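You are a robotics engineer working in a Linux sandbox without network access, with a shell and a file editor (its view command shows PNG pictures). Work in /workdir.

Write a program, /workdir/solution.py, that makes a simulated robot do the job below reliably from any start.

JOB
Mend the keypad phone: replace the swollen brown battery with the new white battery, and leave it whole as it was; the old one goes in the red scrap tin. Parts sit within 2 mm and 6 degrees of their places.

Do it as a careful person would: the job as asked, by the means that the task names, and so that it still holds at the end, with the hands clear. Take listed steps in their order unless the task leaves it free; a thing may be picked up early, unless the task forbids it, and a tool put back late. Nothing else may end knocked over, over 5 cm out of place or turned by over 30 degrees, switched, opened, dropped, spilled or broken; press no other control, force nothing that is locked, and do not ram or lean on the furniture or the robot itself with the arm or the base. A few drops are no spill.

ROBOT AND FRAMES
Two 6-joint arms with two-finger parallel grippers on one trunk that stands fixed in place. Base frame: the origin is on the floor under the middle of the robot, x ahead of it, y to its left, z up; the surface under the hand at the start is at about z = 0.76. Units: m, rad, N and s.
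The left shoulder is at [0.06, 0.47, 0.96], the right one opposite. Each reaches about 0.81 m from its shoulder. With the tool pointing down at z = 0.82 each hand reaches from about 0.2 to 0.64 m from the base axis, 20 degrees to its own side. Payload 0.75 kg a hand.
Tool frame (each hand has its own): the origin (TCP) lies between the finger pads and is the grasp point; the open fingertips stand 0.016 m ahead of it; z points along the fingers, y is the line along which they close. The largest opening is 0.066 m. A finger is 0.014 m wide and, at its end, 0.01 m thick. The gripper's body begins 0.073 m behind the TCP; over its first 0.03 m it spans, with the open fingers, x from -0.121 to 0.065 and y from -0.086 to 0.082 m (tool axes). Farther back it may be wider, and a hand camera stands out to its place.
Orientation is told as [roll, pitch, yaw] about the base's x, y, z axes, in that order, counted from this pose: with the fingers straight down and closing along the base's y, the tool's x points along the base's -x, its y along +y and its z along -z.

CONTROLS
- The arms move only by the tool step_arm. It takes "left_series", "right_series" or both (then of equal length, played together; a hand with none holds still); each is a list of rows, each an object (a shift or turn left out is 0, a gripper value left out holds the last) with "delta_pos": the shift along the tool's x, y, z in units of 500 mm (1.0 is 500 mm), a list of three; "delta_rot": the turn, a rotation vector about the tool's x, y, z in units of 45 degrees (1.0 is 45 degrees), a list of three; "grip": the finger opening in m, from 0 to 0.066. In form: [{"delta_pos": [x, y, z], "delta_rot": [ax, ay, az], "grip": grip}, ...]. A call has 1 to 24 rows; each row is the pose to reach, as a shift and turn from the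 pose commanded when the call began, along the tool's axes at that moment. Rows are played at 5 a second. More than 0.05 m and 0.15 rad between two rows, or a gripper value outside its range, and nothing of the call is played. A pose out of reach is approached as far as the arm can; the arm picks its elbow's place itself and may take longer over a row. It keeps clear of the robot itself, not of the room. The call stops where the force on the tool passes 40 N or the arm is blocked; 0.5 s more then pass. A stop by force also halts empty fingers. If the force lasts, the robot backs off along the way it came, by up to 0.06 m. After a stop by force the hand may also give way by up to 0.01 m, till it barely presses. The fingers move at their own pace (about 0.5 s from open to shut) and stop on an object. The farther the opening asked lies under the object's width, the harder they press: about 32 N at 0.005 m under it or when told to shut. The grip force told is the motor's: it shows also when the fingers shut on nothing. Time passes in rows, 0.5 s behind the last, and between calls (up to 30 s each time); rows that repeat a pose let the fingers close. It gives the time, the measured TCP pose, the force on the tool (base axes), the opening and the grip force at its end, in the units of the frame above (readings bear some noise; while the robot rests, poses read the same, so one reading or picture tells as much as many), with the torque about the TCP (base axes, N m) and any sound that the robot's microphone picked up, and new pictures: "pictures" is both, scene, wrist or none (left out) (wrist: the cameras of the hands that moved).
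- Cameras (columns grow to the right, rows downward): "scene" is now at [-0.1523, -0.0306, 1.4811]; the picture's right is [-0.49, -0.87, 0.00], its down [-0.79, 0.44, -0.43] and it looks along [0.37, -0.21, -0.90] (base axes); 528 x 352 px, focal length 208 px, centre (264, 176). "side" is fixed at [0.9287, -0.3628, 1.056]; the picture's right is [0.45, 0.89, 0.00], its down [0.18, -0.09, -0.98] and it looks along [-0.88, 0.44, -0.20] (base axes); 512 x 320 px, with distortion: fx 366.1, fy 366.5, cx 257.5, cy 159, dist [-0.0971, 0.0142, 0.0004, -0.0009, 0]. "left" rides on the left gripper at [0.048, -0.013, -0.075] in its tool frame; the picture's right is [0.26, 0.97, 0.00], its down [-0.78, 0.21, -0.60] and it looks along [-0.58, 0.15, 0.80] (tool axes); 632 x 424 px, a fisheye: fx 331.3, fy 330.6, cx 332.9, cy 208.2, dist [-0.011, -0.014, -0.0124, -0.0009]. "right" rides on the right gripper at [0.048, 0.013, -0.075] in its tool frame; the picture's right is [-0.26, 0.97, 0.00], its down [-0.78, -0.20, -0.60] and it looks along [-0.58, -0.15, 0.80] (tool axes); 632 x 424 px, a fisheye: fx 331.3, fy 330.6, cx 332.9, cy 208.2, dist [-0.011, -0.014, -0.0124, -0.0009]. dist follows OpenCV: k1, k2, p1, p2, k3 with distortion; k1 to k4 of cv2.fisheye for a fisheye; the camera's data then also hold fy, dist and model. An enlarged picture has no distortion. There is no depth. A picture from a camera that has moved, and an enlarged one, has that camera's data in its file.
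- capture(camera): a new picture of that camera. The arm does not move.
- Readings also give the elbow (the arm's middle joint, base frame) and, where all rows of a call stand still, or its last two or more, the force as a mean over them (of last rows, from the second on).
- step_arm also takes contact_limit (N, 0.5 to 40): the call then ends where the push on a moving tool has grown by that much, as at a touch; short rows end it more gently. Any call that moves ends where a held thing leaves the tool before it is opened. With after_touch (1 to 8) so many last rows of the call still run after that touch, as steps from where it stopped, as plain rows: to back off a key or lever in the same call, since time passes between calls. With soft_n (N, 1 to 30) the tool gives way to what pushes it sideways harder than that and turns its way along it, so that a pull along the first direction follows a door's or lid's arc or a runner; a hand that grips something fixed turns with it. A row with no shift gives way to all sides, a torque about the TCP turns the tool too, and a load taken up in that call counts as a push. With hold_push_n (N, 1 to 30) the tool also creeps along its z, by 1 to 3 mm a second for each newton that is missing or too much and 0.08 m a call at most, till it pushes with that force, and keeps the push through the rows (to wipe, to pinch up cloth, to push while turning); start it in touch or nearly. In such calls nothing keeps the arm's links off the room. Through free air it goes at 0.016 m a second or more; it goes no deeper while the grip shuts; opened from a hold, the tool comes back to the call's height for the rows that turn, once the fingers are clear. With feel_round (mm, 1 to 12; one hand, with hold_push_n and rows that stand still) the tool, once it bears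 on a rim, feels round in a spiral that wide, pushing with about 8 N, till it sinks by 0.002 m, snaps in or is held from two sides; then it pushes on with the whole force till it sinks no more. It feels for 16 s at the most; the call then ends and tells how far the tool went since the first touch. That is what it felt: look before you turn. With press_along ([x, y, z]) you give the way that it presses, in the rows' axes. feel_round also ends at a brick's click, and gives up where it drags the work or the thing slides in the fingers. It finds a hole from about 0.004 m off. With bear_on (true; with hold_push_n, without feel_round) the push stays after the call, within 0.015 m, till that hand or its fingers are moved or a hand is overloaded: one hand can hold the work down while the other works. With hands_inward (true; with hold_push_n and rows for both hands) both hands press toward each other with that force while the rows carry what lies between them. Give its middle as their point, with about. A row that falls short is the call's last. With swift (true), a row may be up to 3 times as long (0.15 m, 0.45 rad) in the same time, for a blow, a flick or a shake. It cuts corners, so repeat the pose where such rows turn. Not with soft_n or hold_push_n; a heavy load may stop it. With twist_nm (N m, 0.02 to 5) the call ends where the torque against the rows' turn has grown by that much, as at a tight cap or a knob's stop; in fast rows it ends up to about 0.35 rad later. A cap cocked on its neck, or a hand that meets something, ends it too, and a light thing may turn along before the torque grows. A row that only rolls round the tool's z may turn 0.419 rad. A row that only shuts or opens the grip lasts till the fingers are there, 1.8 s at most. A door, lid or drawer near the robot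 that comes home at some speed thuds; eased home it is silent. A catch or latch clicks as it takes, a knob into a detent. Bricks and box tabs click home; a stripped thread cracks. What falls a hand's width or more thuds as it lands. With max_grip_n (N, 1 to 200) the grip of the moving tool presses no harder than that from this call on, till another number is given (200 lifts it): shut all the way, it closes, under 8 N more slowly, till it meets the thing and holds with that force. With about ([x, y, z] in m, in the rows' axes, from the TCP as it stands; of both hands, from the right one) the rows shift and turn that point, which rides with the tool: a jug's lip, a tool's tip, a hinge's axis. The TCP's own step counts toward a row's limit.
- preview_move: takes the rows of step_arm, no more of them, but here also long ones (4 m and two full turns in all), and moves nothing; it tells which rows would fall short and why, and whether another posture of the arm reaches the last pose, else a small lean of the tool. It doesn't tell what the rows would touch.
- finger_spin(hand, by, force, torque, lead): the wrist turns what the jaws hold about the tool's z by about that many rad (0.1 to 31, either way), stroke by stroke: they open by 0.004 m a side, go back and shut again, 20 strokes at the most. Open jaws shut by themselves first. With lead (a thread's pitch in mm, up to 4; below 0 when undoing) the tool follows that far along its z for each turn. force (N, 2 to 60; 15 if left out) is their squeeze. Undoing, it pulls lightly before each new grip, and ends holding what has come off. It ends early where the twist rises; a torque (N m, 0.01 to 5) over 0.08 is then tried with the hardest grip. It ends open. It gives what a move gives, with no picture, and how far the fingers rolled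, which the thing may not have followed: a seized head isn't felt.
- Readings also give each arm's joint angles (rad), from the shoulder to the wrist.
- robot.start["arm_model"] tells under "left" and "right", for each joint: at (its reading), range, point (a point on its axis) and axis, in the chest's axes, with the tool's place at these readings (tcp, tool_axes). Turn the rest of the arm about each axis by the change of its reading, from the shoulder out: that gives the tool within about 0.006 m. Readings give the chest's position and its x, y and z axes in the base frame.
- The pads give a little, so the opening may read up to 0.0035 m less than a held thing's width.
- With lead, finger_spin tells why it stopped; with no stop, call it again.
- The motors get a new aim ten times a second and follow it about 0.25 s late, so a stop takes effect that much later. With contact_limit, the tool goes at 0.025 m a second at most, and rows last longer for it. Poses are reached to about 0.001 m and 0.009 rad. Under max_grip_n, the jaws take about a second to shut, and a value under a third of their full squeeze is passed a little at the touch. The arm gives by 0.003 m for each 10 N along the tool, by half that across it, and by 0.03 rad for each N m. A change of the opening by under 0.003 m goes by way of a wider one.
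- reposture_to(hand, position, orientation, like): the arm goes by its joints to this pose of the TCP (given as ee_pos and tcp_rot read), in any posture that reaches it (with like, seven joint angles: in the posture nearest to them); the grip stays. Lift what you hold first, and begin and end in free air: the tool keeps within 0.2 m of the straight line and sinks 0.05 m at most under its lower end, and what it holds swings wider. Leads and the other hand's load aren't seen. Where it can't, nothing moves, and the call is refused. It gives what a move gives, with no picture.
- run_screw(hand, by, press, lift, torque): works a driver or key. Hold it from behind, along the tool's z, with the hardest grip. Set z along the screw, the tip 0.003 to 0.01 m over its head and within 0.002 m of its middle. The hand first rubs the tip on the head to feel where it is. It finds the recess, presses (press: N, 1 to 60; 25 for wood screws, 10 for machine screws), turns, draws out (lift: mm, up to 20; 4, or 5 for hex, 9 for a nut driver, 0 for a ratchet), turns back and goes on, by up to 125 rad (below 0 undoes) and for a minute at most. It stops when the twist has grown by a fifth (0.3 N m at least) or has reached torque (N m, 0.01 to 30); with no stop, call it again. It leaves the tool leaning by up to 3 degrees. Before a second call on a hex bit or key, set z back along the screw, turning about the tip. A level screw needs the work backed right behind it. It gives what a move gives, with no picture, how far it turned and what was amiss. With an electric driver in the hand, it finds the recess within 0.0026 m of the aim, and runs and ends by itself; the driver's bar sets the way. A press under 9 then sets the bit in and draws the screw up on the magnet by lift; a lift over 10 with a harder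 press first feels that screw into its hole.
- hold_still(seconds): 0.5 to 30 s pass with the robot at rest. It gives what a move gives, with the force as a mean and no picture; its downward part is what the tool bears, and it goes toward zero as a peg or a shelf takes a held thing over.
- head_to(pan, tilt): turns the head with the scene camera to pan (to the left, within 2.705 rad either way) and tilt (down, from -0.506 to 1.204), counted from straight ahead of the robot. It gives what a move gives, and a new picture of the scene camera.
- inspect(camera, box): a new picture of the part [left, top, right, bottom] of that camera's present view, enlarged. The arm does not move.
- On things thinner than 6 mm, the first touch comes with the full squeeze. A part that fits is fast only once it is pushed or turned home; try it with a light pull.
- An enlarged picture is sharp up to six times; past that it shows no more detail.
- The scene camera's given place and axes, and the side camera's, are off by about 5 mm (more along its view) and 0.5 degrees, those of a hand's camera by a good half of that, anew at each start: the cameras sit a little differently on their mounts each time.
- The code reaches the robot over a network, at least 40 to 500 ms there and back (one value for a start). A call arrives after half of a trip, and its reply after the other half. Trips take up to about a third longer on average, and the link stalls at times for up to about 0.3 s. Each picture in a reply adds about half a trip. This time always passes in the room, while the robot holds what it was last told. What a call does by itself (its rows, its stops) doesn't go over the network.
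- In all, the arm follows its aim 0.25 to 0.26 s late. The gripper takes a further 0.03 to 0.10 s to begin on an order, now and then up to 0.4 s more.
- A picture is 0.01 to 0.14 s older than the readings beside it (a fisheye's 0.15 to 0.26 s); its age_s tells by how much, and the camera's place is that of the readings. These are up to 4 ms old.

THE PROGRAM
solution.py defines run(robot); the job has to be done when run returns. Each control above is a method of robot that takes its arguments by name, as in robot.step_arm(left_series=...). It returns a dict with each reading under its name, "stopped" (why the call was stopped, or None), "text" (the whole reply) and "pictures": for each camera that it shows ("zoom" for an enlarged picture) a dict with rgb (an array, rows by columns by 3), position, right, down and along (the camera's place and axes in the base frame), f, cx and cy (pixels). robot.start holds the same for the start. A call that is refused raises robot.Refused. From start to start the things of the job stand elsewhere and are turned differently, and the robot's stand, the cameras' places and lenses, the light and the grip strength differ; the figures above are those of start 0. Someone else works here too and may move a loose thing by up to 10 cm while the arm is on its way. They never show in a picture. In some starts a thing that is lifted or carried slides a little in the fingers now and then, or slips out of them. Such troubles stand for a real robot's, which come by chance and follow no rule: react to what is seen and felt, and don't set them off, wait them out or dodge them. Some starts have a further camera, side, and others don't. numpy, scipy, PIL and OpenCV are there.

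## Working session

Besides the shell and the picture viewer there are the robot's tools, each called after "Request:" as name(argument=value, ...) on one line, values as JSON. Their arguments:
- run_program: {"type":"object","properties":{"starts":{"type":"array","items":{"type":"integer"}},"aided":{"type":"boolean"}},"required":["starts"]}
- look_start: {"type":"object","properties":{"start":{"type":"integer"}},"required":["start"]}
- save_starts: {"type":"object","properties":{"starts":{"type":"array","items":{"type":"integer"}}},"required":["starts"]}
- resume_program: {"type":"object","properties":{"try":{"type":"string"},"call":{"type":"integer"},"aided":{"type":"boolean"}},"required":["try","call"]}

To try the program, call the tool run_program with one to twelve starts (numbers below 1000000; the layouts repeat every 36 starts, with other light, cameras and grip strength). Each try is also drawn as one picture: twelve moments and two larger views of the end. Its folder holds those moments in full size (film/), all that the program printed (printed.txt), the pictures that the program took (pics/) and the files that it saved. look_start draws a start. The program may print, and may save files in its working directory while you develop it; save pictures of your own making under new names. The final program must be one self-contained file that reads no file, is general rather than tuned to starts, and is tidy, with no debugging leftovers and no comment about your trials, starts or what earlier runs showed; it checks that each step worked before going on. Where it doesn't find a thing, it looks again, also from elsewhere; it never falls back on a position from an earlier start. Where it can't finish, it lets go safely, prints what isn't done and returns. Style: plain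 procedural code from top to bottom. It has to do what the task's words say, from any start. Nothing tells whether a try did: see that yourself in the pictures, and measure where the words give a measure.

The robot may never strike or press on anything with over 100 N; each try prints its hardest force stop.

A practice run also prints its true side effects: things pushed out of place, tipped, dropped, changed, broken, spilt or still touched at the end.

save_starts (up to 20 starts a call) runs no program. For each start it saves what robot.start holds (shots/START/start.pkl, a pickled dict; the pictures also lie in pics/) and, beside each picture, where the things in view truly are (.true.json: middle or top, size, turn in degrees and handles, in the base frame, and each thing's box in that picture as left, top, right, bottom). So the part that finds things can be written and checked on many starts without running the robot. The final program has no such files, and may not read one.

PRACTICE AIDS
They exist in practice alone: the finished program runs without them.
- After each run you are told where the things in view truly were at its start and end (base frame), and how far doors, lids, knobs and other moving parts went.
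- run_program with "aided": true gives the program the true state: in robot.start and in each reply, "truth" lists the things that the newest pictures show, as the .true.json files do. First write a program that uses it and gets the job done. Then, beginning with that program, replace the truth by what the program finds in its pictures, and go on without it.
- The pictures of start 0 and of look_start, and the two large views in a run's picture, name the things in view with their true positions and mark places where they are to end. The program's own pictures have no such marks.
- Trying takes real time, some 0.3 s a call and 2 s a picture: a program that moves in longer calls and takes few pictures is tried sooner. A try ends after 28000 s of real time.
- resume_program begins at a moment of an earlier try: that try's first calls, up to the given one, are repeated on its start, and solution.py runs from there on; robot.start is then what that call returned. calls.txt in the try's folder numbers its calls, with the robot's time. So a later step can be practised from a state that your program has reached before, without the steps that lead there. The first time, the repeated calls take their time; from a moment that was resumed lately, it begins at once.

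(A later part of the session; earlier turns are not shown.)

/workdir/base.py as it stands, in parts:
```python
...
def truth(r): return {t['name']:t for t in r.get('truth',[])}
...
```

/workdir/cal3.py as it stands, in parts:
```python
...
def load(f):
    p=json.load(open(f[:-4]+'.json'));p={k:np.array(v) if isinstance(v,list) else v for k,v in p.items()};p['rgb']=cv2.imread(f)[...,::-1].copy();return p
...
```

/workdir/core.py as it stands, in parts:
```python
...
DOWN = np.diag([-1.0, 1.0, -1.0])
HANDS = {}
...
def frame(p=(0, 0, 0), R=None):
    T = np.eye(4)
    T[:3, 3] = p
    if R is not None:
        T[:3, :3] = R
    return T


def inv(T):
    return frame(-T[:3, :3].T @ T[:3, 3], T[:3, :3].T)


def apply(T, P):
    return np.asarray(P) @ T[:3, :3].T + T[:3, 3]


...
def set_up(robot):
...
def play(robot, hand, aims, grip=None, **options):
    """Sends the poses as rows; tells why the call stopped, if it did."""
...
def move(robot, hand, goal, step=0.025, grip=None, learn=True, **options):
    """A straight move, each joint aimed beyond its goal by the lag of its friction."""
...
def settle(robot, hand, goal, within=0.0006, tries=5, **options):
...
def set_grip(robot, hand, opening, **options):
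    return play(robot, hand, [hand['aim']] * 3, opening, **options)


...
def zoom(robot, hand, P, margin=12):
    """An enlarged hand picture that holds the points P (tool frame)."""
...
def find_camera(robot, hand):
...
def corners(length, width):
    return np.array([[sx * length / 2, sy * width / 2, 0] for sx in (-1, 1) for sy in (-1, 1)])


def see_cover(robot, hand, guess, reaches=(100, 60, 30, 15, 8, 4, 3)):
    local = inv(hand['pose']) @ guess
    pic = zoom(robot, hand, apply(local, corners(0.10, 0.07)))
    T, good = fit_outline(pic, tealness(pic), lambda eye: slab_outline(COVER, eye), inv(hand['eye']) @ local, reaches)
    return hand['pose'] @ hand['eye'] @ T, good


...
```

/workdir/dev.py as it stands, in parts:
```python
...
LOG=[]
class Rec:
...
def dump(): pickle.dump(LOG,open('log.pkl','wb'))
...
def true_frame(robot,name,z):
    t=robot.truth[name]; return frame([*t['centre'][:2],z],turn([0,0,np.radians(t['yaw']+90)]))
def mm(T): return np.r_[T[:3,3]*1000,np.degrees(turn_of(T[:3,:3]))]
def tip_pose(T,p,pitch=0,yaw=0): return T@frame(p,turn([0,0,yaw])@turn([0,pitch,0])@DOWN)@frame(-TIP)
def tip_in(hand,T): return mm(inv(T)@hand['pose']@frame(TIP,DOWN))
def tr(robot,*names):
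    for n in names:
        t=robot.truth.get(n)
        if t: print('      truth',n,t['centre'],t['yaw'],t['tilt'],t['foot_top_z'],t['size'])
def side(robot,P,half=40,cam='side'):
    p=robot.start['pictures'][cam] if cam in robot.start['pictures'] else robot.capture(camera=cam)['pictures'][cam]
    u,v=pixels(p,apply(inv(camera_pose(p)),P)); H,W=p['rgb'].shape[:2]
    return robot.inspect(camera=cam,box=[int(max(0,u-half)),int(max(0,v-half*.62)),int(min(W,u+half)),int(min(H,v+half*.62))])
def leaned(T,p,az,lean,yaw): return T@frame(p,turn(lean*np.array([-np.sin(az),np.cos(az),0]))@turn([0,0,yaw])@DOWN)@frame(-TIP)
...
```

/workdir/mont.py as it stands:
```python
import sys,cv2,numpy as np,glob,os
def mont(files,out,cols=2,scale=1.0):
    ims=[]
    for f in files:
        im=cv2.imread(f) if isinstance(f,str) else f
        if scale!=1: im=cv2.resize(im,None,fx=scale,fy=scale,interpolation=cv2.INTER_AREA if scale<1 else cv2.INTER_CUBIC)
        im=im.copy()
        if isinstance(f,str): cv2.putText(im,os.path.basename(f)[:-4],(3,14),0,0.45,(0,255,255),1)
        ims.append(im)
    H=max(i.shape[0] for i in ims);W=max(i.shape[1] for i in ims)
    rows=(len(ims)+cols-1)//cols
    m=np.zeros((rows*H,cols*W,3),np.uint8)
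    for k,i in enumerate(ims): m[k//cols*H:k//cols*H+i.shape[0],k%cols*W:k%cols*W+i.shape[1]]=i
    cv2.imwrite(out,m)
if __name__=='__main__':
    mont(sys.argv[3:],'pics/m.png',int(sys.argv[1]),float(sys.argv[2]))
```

View /workdir/pics/m.png

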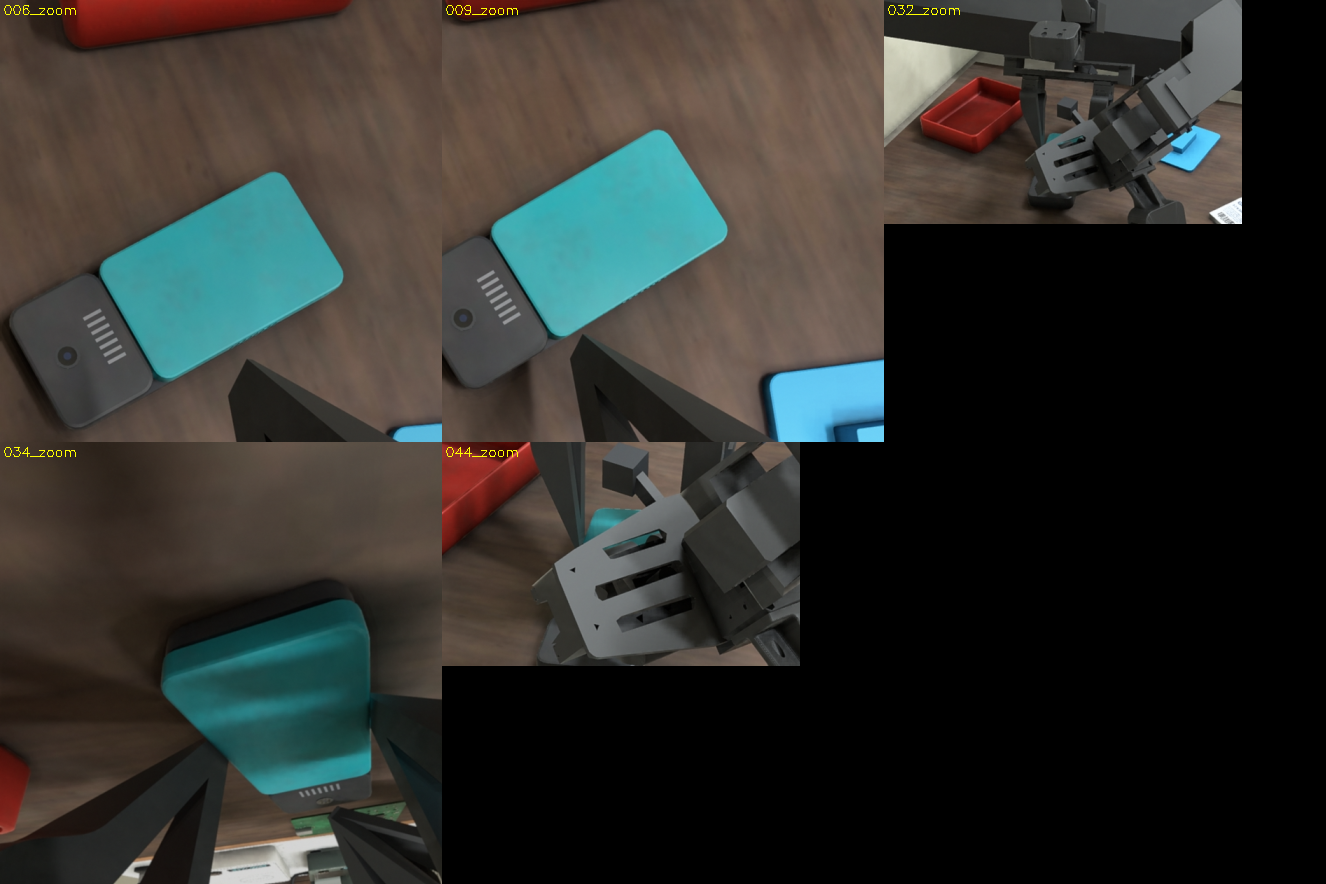

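```bash
cd /workdir && export OMP_NUM_THREADS=1 && tail -22 runs/013_start2/calls.txt | cut -c1-260; cat > e11.py <<'E'
def run(robot):
    robot=Rec(robot); set_up(robot)
    L,R=HANDS['left'],HANDS['right']
    C=true_frame(robot,'teal battery cover',0.776)
    move(robot,R,frame([0.33,-0.25,0.95],DOWN))
    find_camera(robot,R)
    az,lean,yaw=np.radians([55,40,45])
    move(robot,L,leaned(C,[0.06,0.02,0.06],az,lean,yaw))
    find_camera(robot,L)
    CL,good=see_cover(robot,L,C); print('L tip',tip_in(L,CL),good,mm(CL))
    settle(robot,L,leaned(CL,[0.066,0.003,0.015],az,lean,yaw),step=0.01,tries=2)
    CL,good=see_cover(robot,L,CL); print('L tip',tip_in(L,CL),good,mm(CL))
    settle(robot,L,leaned(CL,[0.066,0.003,0.008],az,lean,yaw),step=0.01,tries=2,grip=0.0)
    print('L tip',tip_in(L,CL),L['force'])
    r=play(robot,L,[L['aim']]*8,hold_push_n=8,bear_on=True,press_along=(L['aim'][:3,:3].T@[0,0,-1]).tolist())
    print('L tip',tip_in(L,CL),L['force']); tr(robot,'teal battery cover')
    h=R
    move(robot,h,tip_pose(C,[-0.06,-0.03,0.06],-0.5))
    move(robot,h,tip_pose(C,[-0.02,0,0.04],-0.5))
    for z in (0.02,0.006,-0.0042):
        C,good=see_cover(robot,h,C); print('tip',tip_in(h,C),good,mm(C))
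        n=len(LOG); ok=settle(robot,h,tip_pose(C,[0,0,z],-0.5),step=0.01,tries=3); print(ok,len(LOG)-n,h['bias']*1000)
    r=set_grip(robot,h,0.04,max_grip_n=20); r=set_grip(robot,h,0.04); print(r['right_opening'],r['right_gripper_force'])
    C,good=see_cover(robot,h,C); print('tip',tip_in(h,C),good,mm(C))
    held=inv(C)@h['pose']
    move(robot,R,frame([0,0,0.02])@R['pose'],step=0.003)
    move(robot,R,frame([-0.02,-0.15,0.09])@R['pose'])
    move(robot,L,frame([0,0,0.03])@L['pose'],step=0.01)
    move(robot,L,frame([0,0.03,0.03])@L['pose'],step=0.01,grip=0.066)
    side(robot,C[:3,3],40)
    for p,pitch,yaw in (([0,0,0.04],0,0),([0,0,0.015],0,0),([0,0,0.015],0,np.pi/2),([0,0,0.015],0.3,-np.pi/2),([0,0,0.015],0.3,-np.pi)):
        move(robot,L,tip_pose(CL,np.array(p)+[0,0,0.01],pitch,yaw))
        settle(robot,L,tip_pose(CL,p,pitch,yaw),tries=2)
        zoom(robot,L,apply(inv(L['pose'])@CL,corners(0.09,0.06)))
    tr(robot,'teal battery cover','black keypad phone','swollen brown battery')
    print(robot.truth['swollen brown battery'],robot.truth['black keypad phone'])
    side(robot,R['pose'][:3,3],40)
    dump()
E
cat core.py dev.py e11.py > solution.py
```

```text
17 23.5 s step_arm
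18 24.3 s step_arm
19 25.2 s step_arm
20 25.4 s inspect
21 26.3 s step_arm
22 27.4 s step_arm
23 28.3 s step_arm
24 30.1 s step_arm
25 31.4 s step_arm
26 31.6 s inspect
27 31.9 s inspect
28 33.2 s step_arm
29 33.4 s inspect
30 34.8 s step_arm
31 35.0 s inspect
32 36.4 s step_arm
33 36.6 s inspect
34 38.0 s step_arm
35 38.1 s inspect
36 39.5 s step_arm
37 39.7 s inspect
38 40.0 s inspect
```

Request:
run_program(starts=[2], aided=true)

```text
start 2: the program ran to its end; ended at 72 s after 55 calls; force stops 0; side effects: kp cover is still touched; picture: runs/014_start2/film.png
truly, at the start (base frame, m): black keypad phone middle [0.403, -0.037, 0.768], turned -81.0 degrees; new white battery middle [0.415, 0.163, 0.763], turned 50.0 degrees; teal battery cover middle [0.385, -0.04, 0.772], turned -81.0 degrees; tin top [0.338, -0.184, 0.764], turned -101.0 degrees; red scrap tin middle [0.338, -0.184, 0.774], turned -101.0 degrees; battery rest middle [0.31, 0.079, 0.766], turned -105.0 degrees; charging board middle [0.55, -0.01, 0.763], turned -86.0 degrees; power bank button middle [0.614, -0.145, 0.779], slid to -0.0 (shut 0.0, open 0.002); soldering iron power button middle [0.625, -0.215, 0.796], slid to -0.0 (shut 0.0, open 0.002); red opened phone middle [0.535, 0.32, 0.764], turned -90.0 degrees; cordless soldering iron middle [0.693, -0.215, 0.786], turned 0.0 degrees; hot plate dial middle [0.685, 0.172, 0.788], turned to -50.0 degrees (shut -50.0, open 50.0); soldering iron rest middle [0.674, -0.215, 0.774], turned 0.0 degrees
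truly, at the end (base frame, m): black keypad phone middle [0.363, 0.009, 0.768], turned -90.0 degrees; new white battery middle [0.415, 0.163, 0.763], turned 50.0 degrees; teal battery cover middle [0.364, -0.192, 0.884], turned -81.0 degrees; swollen brown battery middle [0.342, 0.009, 0.77], turned -90.0 degrees; tin top [0.338, -0.184, 0.764], turned -101.0 degrees; red scrap tin middle [0.338, -0.184, 0.774], turned -101.0 degrees; battery rest middle [0.31, 0.079, 0.766], turned -105.0 degrees; charging board middle [0.55, -0.01, 0.763], turned -86.0 degrees; power bank button middle [0.614, -0.145, 0.779], slid to -0.0 (shut 0.0, open 0.002); soldering iron power button middle [0.625, -0.215, 0.796], slid to -0.0 (shut 0.0, open 0.002); cordless soldering iron middle [0.693, -0.215, 0.786], turned 0.0 degrees; wireless power bank middle [0.695, -0.12, 0.769], turned -90.0 degrees; soldering iron rest middle [0.674, -0.215, 0.774], turned 0.0 degrees; battery charger middle [0.725, 0.0, 0.774], turned -90.0 degrees; charger lid middle [0.737, 0.001, 0.793], turned to -0.0 degrees (shut 0.0, open 105.0); hot plate dial middle [0.685, 0.172, 0.788], turned to -50.0 degrees (shut -50.0, open 50.0)
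truly, parts that move: power bank button slides from 0 (shut) to 2 (open) mm: -0 at the start, -0 to -0 on the way, -0 at the end; soldering iron power button slides from 0 (shut) to 2 (open) mm: -0 at the start, -0 to -0 on the way, -0 at the end; hot plate dial turns from -50 (shut) to 50 (open) degrees: -50 at the start, -50 to -50 on the way, -50 at the end; charger lid turns from 0 (shut) to 105 (open) degrees: -0 at the start, -0 to -0 on the way, -0 at the end; charger power button slides from 0 (shut) to 2 (open) mm: -0 at the start, -0 to -0 on the way, -0 at the end
eye right [-0.88  0.18  3.15 -0.56  0.02  1.01] 0.8809523809523809
eye left [ 1.25  2.98  1.   -0.15  0.06  0.17] 0.9761904761904762
L tip [ 65.05  13.78  63.64 -24.08  35.97  44.75] 0.9193548387096774 [380.05 -29.01 772.37   1.91  -0.6    7.38]
L tip [ 63.16   5.82  11.77 -22.04  34.9   42.87] 0.8548387096774194 [381.64 -32.26 771.87   2.08  -0.59   7.57]
L tip [ 65.61   1.79  10.77 -22.36  34.66  42.64] [ 5.9 -5.   0.4]
L tip [ 67.98  -1.76   5.89 -23.79  34.79  42.45] [-9.9 10.  10. ]
      truth teal battery cover [0.386, -0.043, 0.772] -81.0 0 [0.768, 0.776] [0.05, 0.079, 0.008]
tip [-20.19  -0.76  39.45   0.71 -27.17  -2.99] 0.967741935483871 [386.19 -39.66 776.3   -1.28  -1.53  11.69]
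False 3 [ 0.42 -8.35 -0.73 -3.08 -0.19  3.67]
tip [  0.84   0.22  19.52   0.03 -28.47   0.14] 0.8064516129032258 [385.56 -40.64 775.99  -1.29  -1.54  11.69]
False 3 [ 0.42 -8.72 -1.32  1.97 -1.5  -1.25]
tip [  0.3    0.85   6.41  -0.09 -28.61   0.14] 0.7580645161290323 [385.36 -40.27 776.09  -1.1   -1.56  11.8 ]
False 3 [ 0.42 -9.41  2.13 -0.44 -1.03  1.4 ]
   call 26 step_arm heard: pop
0.0494 17.9
tip [  1.79   0.25  -1.33   1.03 -28.61   2.33] 0.8064516129032258 [384.91 -36.86 776.29  -0.82  -1.71   9.33]
      truth teal battery cover [0.364, -0.192, 0.884] -81.0 1 [0.88, 0.888] [0.05, 0.079, 0.008]
      truth black keypad phone [0.363, 0.009, 0.768] -90.0 0 [0.76, 0.776] [0.05, 0.116, 0.016]
      truth swollen brown battery [0.342, 0.009, 0.77] -90.0 0 [0.767, 0.773] [0.034, 0.053, 0.006]
{'name': 'swollen brown battery', 'centre': [0.342, 0.009, 0.77], 'size': [0.034, 0.053, 0.006], 'yaw': -90.0, 'tilt': 0, 'foot_top_z': [0.767, 0.773]} {'name': 'black keypad phone', 'centre': [0.363, 0.009, 0.768], 'size': [0.05, 0.116, 0.016], 'yaw': -90.0, 'tilt': 0, 'foot_top_z': [0.76, 0.776]}
```

```bash
cd /workdir && python3 mont.py 3 0.7 $(ls runs/014_start2/pics/*zoom.png | tail -8)
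```

```text
(no output)
```

View /workdir/pics/m.png

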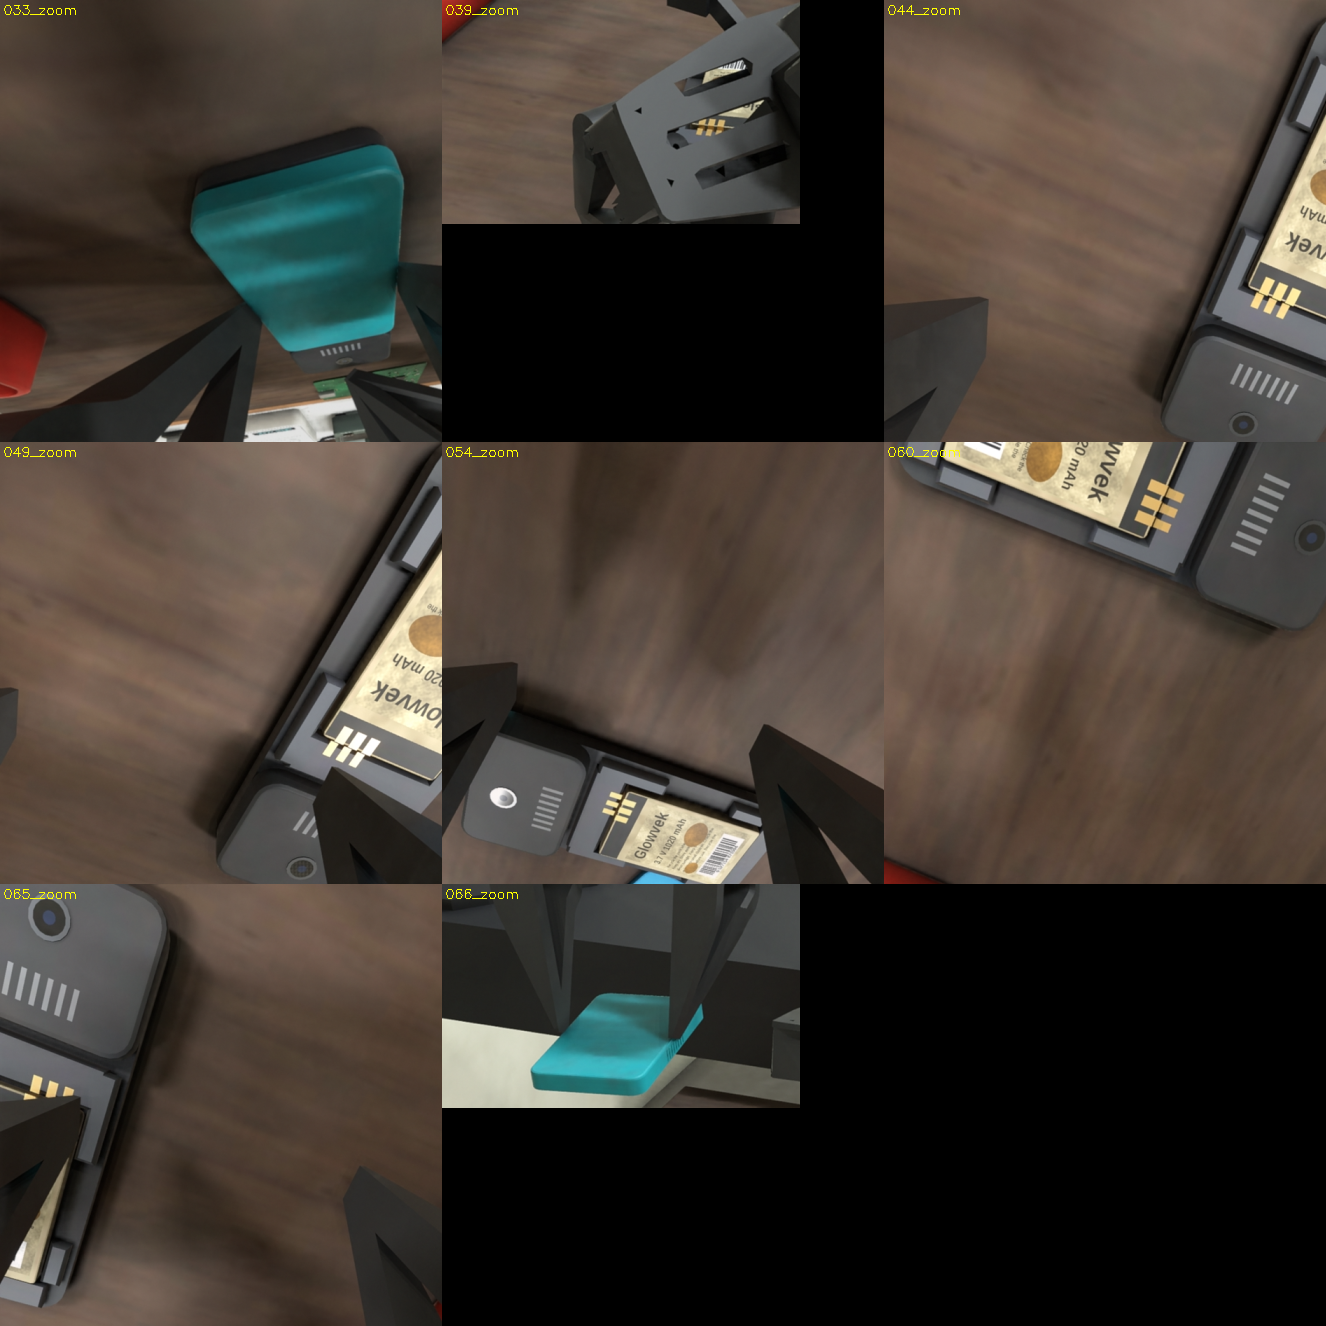

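```bash
cd /workdir && export OMP_NUM_THREADS=1 && cat > lg.py <<'E'
import pickle,sys,numpy as np
np.set_printoptions(suppress=True, linewidth=220, precision=1)
log=pickle.load(open(sys.argv[1]+'/log.pkl','rb'))
a=int(sys.argv[2]) if len(sys.argv)>2 else 0; b=int(sys.argv[3]) if len(sys.argv)>3 else 10**6
KEEP=('clock','left_','right_','chest','head pan','left joints allow','right joints allow')
for i,(n,k,o,c) in enumerate(log):
    if not a<=i<=b: continue
    hs=[h for h in ('left','right') if h+'_series' in k or k.get('camera')==h or k.get('hand')==h]
    s='%3d %6.1f %-9s'%(i,o.get('clock',0),n[:9])
    for h in hs:
        if n!='inspect' and h+'_ee_pos' in o: s+=' %s n%d %s F%s op%.1f g%.0f'%(h[0],len(k.get(h+'_series',[])),np.array(o[h+'_ee_pos'])*1000,np.array(o[h+'_contact_force']),o[h+'_opening']*1000,o[h+'_gripper_force'])
    for t in o.get('truth',[]):
        for key,nm in (('keypad','ph'),('cover','cv'),('brown','ob'),('white b','nb')):
            if key in t['name']: s+=' %s(%.0f %.0f %.0f y%.0f t%.0f)'%(nm,*(np.array(t['centre'])*1000),t['yaw'],t['tilt'])
    if n!='inspect' and n!='start': s+=' '+' | '.join(l for l in o['text'].split('\n') if not l.startswith(KEEP))[:200]
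    print(s)
E
python3 lg.py runs/014_start2 8
```

```text
  8    0.0 inspect   ph(403 -37 768 y-81 t0) nb(415 163 763 y50 t0) cv(385 -40 772 y-81 t0)
  9   12.0 step_arm  l n1 [454.1 -12.6 793.3] F[-11.5  11.1   2.7] op0.1 g26 ph(403 -37 768 y-81 t0) nb(415 163 763 y50 t0) cv(385 -40 772 y-81 t0) 
 10   12.9 step_arm  l n1 [452.7 -11.6 793.1] F[ 5.9 -5.   0.4] op0.1 g26 ph(403 -37 768 y-81 t0) nb(415 163 763 y50 t0) cv(385 -40 772 y-81 t0) 
 11   15.1 step_arm  l n8 [455.9 -15.1 789.5] F[-9.9 10.  10. ] op0.1 g26 ph(404 -40 768 y-81 t0) nb(415 163 763 y50 t0) cv(386 -43 772 y-81 t0) 
 12   17.6 step_arm  r n9 [326.6 -81.5 850.6] F[-2.8 -6.1  2.5] op66.0 g0 ph(404 -40 768 y-81 t0) nb(415 163 763 y50 t0) cv(386 -43 771 y-81 t0) 
 13   18.9 step_arm  r n3 [360.  -46.7 831.4] F[-4.5 -7.2  1.1] op66.0 g0 ph(405 -40 768 y-81 t0) nb(415 163 763 y50 t0) cv(386 -43 771 y-81 t0) 
 14    0.0 inspect   ph(405 -40 768 y-81 t0) nb(415 163 763 y50 t0) cv(386 -43 771 y-81 t0)
 15   20.4 step_arm  r n3 [380.9 -40.8 811.6] F[-4.2 -6.9  2.5] op66.0 g0 ph(405 -40 768 y-81 t0) nb(415 163 763 y50 t0) cv(386 -43 771 y-81 t0) 
 16   21.3 step_arm  r n1 [381.6 -39.9 813.4] F[ 4.2  8.7 -4.4] op66.0 g0 ph(405 -40 768 y-81 t0) nb(415 163 763 y50 t0) cv(386 -43 771 y-81 t0) 
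 17   22.1 step_arm  r n1 [381.7 -42.6 810.4] F[ 3.3  8.  -4.4] op66.0 g0 ph(405 -40 768 y-81 t0) nb(415 163 763 y50 t0) cv(386 -43 772 y-81 t0) 
 18    0.0 inspect   ph(405 -40 768 y-81 t0) nb(415 163 763 y50 t0) cv(386 -43 771 y-81 t0)
 19   23.5 step_arm  r n2 [383.1 -42.9 797.7] F[1.9 2.1 2.6] op66.0 g0 ph(405 -40 768 y-81 t0) nb(415 163 763 y50 t0) cv(386 -43 771 y-81 t0) 
 20   24.4 step_arm  r n1 [381.2 -42.7 798.1] F[-1.4 -4.3 -1.7] op66.0 g0 ph(405 -41 768 y-81 t0) nb(415 163 763 y50 t0) cv(386 -44 771 y-81 t0) 
 21   25.3 step_arm  r n1 [380.4 -41.9 799.1] F[ 2.6  6.3 -3. ] op66.0 g0 ph(405 -41 768 y-81 t0) nb(415 163 763 y50 t0) cv(387 -44 771 y-81 t0) 
 22    0.0 inspect   ph(405 -41 768 y-81 t0) nb(415 163 763 y50 t0) cv(387 -44 771 y-81 t0)
 23   26.6 step_arm  r n2 [381.1 -41.1 787. ] F[0.7 2.5 1.6] op66.0 g0 ph(405 -41 768 y-81 t0) nb(415 163 763 y50 t0) cv(387 -44 771 y-81 t0) 
 24   27.6 step_arm  r n1 [381.2 -45.  786.4] F[ 2.2  3.2 -4.6] op66.0 g0 ph(405 -41 768 y-81 t0) nb(415 163 763 y50 t0) cv(387 -44 772 y-81 t0) 
 25   28.5 step_arm  r n1 [381.8 -39.2 789.7] F[ 0.9  1.6 -3.2] op66.0 g0 ph(405 -41 768 y-81 t0) nb(415 163 763 y50 t0) cv(387 -44 771 y-81 t0) 
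 26   30.4 step_arm  r n3 [381.8 -38.7 790.1] F[ 0.4 -2.1 -0.1] op49.4 g18 ph(405 -38 768 y-84 t0) nb(415 163 763 y50 t0) cv(386 -40 772 y-83 t0) heard: pop
 27   31.6 step_arm  r n3 [381.7 -37.5 791.2] F[-0.2 -1.7 -0.1] op49.4 g18 ph(405 -38 768 y-84 t0) nb(415 163 763 y50 t0) cv(386 -40 772 y-83 t0) 
 28    0.0 inspect   ph(405 -38 768 y-84 t0) nb(415 163 763 y50 t0) cv(387 -40 772 y-83 t0)
 29   34.0 step_arm  r n7 [382.5 -39.3 808.7] F[-0.5 -1.5 -5.3] op49.4 g18 ph(405 -39 768 y-84 t0) nb(415 163 763 y50 t0) cv(387 -40 791 y-84 t0) 
 30   36.3 step_arm  r n8 [ 360.1 -188.7  901.6] F[ 3.7  5.5 -2.1] op49.4 g18 ph(405 -39 768 y-84 t0) nb(415 163 763 y50 t0) cv(365 -189 882 y-82 t1) 
 31   37.8 step_arm  l n4 [457.1 -16.3 789.4] F[ 2.1 -2.2 -4.5] op0.1 g25 ph(405 -39 768 y-83 t0) nb(415 163 763 y50 t0) cv(365 -190 882 y-82 t1) 
 32   39.5 step_arm  l n5 [450.8  14.6 794.6] F[ 9.9 -7.5 -3.7] op65.8 g0 ph(375 8 768 y-82 t0) nb(415 163 763 y50 t0) cv(365 -191 882 y-82 t1) 
 33    0.0 inspect   ph(375 8 768 y-82 t0) nb(415 163 763 y50 t0) cv(365 -191 882 y-82 t1) ob(355 6 770 y-82 t0)
 34   42.3 step_arm  l n9 [386.2 -32.1 835.6] F[ 4.4 -8.2 -0.5] op65.9 g0 ph(363 9 768 y-90 t0) nb(415 163 763 y50 t0) cv(365 -191 882 y-82 t1) ob(342 9 770 y-90 t0) 
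 35   43.2 step_arm  l n1 [375.9 -19.6 865.6] F[ 5.7 -8.6 -2.3] op65.9 g0 ph(363 9 768 y-90 t0) nb(415 163 763 y50 t0) cv(365 -191 882 y-82 t1) ob(342 9 770 y-90 t0) 
 36   44.7 step_arm  l n4 [375.3 -18.2 861.7] F[ 1.7 -2.9 -3.1] op65.9 g0 ph(363 9 768 y-90 t0) nb(415 163 763 y50 t0) cv(365 -192 882 y-82 t1) ob(342 9 770 y-90 t0) 
 37    0.0 inspect   ph(363 9 768 y-90 t0) nb(415 163 763 y50 t0) cv(365 -192 882 y-82 t1) ob(342 9 770 y-90 t0)
 38   46.6 step_arm  l n5 [382.8 -28.  857.1] F[ 0.1 -0.3 -3.3] op65.9 g0 ph(363 9 768 y-90 t0) nb(415 163 763 y50 t0) cv(365 -192 882 y-82 t1) ob(342 9 770 y-90 t0) 
 39   48.1 step_arm  l n4 [388.5 -35.8 815. ] F[-3.2  4.7  0. ] op65.9 g0 ph(363 9 768 y-90 t0) nb(415 163 763 y50 t0) cv(365 -192 883 y-82 t1) ob(342 9 770 y-90 t0) 
 40   49.0 step_arm  l n1 [386.3 -37.8 811. ] F[ 0.6 -1.5  2. ] op65.9 g0 ph(363 9 768 y-90 t0) nb(415 163 763 y50 t0) cv(365 -192 883 y-82 t1) ob(342 9 770 y-90 t0) 
 41    0.0 inspect   ph(363 9 768 y-90 t0) nb(415 163 763 y50 t0) cv(365 -192 883 y-82 t1) ob(342 9 770 y-90 t0)
 42   52.7 step_arm  l n14 [381.  -29.1 806.6] F[-2.1  1.8 -1. ] op65.9 g0 ph(363 9 768 y-90 t0) nb(415 163 763 y50 t0) cv(365 -192 883 y-82 t1) ob(342 9 770 y-90 t0) 
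 43   53.9 step_arm  l n1 [381.7 -31.6 802.5] F[-0.7  1.8  0. ] op65.9 g0 ph(363 9 768 y-90 t0) nb(415 163 763 y50 t0) cv(365 -192 883 y-82 t1) ob(342 9 770 y-90 t0) 
 44   54.9 step_arm  l n1 [383.1 -32.3 797.7] F[-3.7  5.   1.7] op65.9 g0 ph(363 9 768 y-90 t0) nb(415 163 763 y50 t0) cv(365 -192 883 y-82 t1) ob(342 9 770 y-90 t0) 
 45    0.0 inspect   ph(363 9 768 y-90 t0) nb(415 163 763 y50 t0) cv(365 -192 883 y-82 t1) ob(342 9 770 y-90 t0)
 46   61.3 step_arm  l n24 [355.1   1.9 885.4] F[ 5.8 -9.6 -0.2] op65.9 g0 ph(363 9 768 y-90 t0) nb(415 163 763 y50 t0) cv(365 -192 884 y-82 t1) ob(342 9 770 y-90 t0) 
 47   62.9 step_arm  l n4 [355.9   0.4 887.1] F[-0.1 -1.5 -1.7] op65.9 g0 ph(363 9 768 y-90 t0) nb(415 163 763 y50 t0) cv(365 -193 884 y-82 t1) ob(342 9 770 y-90 t0) 
 48   64.5 step_arm  l n4 [357.4  -4.3 889.6] F[-1.6  4.3 -3.9] op65.9 g0 ph(363 9 768 y-90 t0) nb(415 163 763 y50 t0) cv(365 -193 884 y-82 t1) ob(342 9 770 y-90 t0) 
 49   66.0 step_arm  l n4 [355.7   1.3 887.4] F[ 0.9 -1.1 -1.5] op65.9 g0 ph(363 9 768 y-90 t0) nb(415 163 763 y50 t0) cv(365 -193 884 y-82 t1) ob(342 9 770 y-90 t0) 
 50    0.0 inspect   ph(363 9 768 y-90 t0) nb(415 163 763 y50 t0) cv(365 -193 884 y-82 t1) ob(342 9 770 y-90 t0)
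 51   69.9 step_arm  l n15 [375.2 -32.9 809.5] F[  5.  -11.9  -1.6] op65.9 g0 ph(363 9 768 y-90 t0) nb(415 163 763 y50 t0) cv(364 -193 884 y-81 t1) ob(342 9 770 y-90 t0) 
 52   70.8 step_arm  l n1 [375.7 -35.1 806.1] F[ 4.2 -8.6 -0.5] op65.9 g0 ph(363 9 768 y-90 t0) nb(415 163 763 y50 t0) cv(364 -193 884 y-81 t1) ob(342 9 770 y-90 t0) 
 53   71.6 step_arm  l n1 [376.2 -36.3 804.7] F[ 5.1 -9.9  0. ] op65.9 g0 ph(363 9 768 y-90 t0) nb(415 163 763 y50 t0) cv(364 -192 884 y-81 t1) ob(342 9 770 y-90 t0) 
 54    0.0 inspect   ph(363 9 768 y-90 t0) nb(415 163 763 y50 t0) cv(364 -192 884 y-81 t1) ob(342 9 770 y-90 t0)
 55    0.0 inspect   ph(363 9 768 y-90 t0) nb(415 163 763 y50 t0) cv(364 -192 884 y-81 t1)
```

View /workdir/runs/014_start2/film.png

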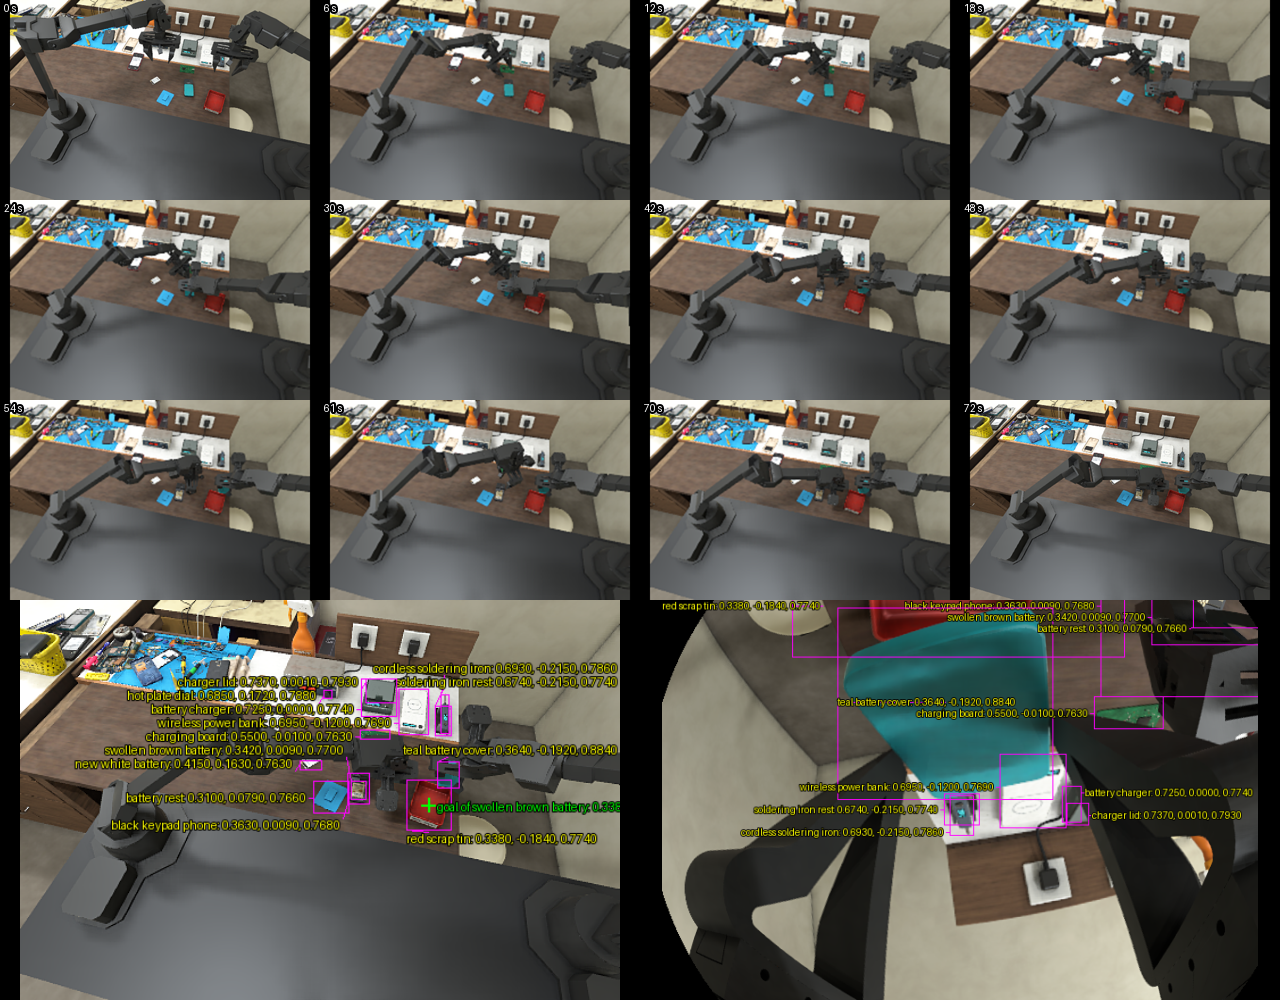

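```bash
cd /workdir && grep -l "heard" runs/*/printed.txt; grep "heard" runs/*/printed.txt; python3 lg.py runs/013_start2 20; ls runs; cat e8.py
```

```text
runs/013_start2/printed.txt
runs/014_start2/printed.txt
runs/013_start2/printed.txt:   call 24 step_arm heard: pop
runs/014_start2/printed.txt:   call 26 step_arm heard: pop
 20    0.0 inspect   ph(405 -41 768 y-81 t0) nb(415 163 763 y50 t0) cv(387 -44 771 y-81 t0)
 21   26.3 step_arm  r n1 [379.4 -43.3 785.4] F[-3.  -4.4  3.3] op66.0 g0 ph(405 -41 768 y-81 t0) nb(415 163 763 y50 t0) cv(387 -44 771 y-81 t0) 
 22   27.4 step_arm  r n1 [381.2 -40.8 786.6] F[ 1.6  2.  -4. ] op66.0 g0 ph(405 -41 768 y-81 t0) nb(415 163 763 y50 t0) cv(387 -44 772 y-81 t0) 
 23   28.3 step_arm  r n1 [380.4 -43.3 785.7] F[ 4.5  7.8 -5.3] op66.0 g0 ph(405 -41 768 y-81 t0) nb(415 163 763 y50 t0) cv(387 -44 771 y-81 t0) 
 24   30.1 step_arm  r n3 [378.7 -45.2 786.7] F[3.4 6.9 0. ] op49.5 g18 ph(406 -43 768 y-80 t0) nb(415 163 763 y50 t0) cv(388 -46 772 y-80 t0) heard: pop
 25   31.4 step_arm  r n3 [378.6 -45.2 786.9] F[3.5 4.8 0.3] op49.5 g18 ph(406 -43 768 y-80 t0) nb(415 163 763 y50 t0) cv(388 -46 772 y-80 t0) 
 26    0.0 inspect   ph(406 -43 768 y-80 t0) nb(415 163 763 y50 t0) cv(388 -46 772 y-80 t0)
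 27    0.0 inspect   ph(406 -43 768 y-80 t0) nb(415 163 763 y50 t0) cv(388 -46 772 y-80 t0)
 28   33.2 step_arm  r n3 [380.4 -43.6 787.9] F[-0.5  0.3 -0.3] op49.5 g18 ph(406 -43 768 y-80 t0) nb(415 163 763 y50 t0) cv(388 -46 773 y-80 t0) 
 29    0.0 inspect   ph(406 -43 768 y-80 t0) nb(415 163 763 y50 t0) cv(388 -46 773 y-80 t0)
 30   34.8 step_arm  r n3 [378.6 -43.6 788.5] F[-3.4 -4.8 -2.9] op49.5 g18 ph(406 -42 768 y-80 t0) nb(415 163 763 y50 t0) cv(388 -45 774 y-80 t0) 
 31    0.0 inspect   ph(406 -42 768 y-80 t0) nb(415 163 763 y50 t0) cv(388 -45 774 y-80 t0)
 32   36.4 step_arm  r n3 [380.5 -43.4 788.8] F[-1.8 -0.3 -4. ] op49.5 g17 ph(406 -42 768 y-80 t0) nb(415 163 763 y50 t0) cv(388 -44 774 y-80 t0) 
 33    0.0 inspect   ph(406 -42 768 y-80 t0) nb(415 163 763 y50 t0) cv(388 -44 774 y-80 t0)
 34   38.0 step_arm  r n3 [379.4 -42.5 789.2] F[-2.4 -3.3 -5.4] op49.5 g18 ph(406 -42 768 y-80 t0) nb(415 163 763 y50 t0) cv(388 -44 775 y-80 t0) 
 35    0.0 inspect   ph(406 -42 768 y-80 t0) nb(415 163 763 y50 t0) cv(388 -44 775 y-80 t0)
 36   39.5 step_arm  r n3 [381.6 -36.3 801.1] F[-0.9 -0.8 -3.2] op49.5 g17 ph(407 -42 768 y-80 t0) nb(415 163 763 y50 t0) cv(391 -38 786 y-80 t2) 
 37    0.0 inspect   ph(407 -42 768 y-80 t0) nb(415 163 763 y50 t0) cv(391 -37 787 y-80 t2) ob(388 -46 770 y-80 t0)
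 38    0.0 inspect   ph(407 -42 768 y-80 t0) nb(415 163 763 y50 t0) cv(391 -37 787 y-80 t2)
003_start1
004_start0
005_start0
006_start0
007_start0
007_start5
008_start0
009_start0
010_start0
011_start0
012_start18
013_start2
014_start2
def run(robot):
    robot=Rec(robot); set_up(robot)
    L,R=HANDS['left'],HANDS['right']
    move(robot,L,frame([0.33,0.30,1.04],DOWN))
    p=robot.start['pictures']['side']; c=p['position']
    P=np.array([0.45,-0.12,0.95]); az=np.arctan2(*(c-P)[[1,0]])
    for yaw in (az,az+np.pi/2):
        move(robot,R,frame(P,turn([0,0,yaw])@DOWN)); side(robot,P+[0,0,0.09],150)
    dump()
```

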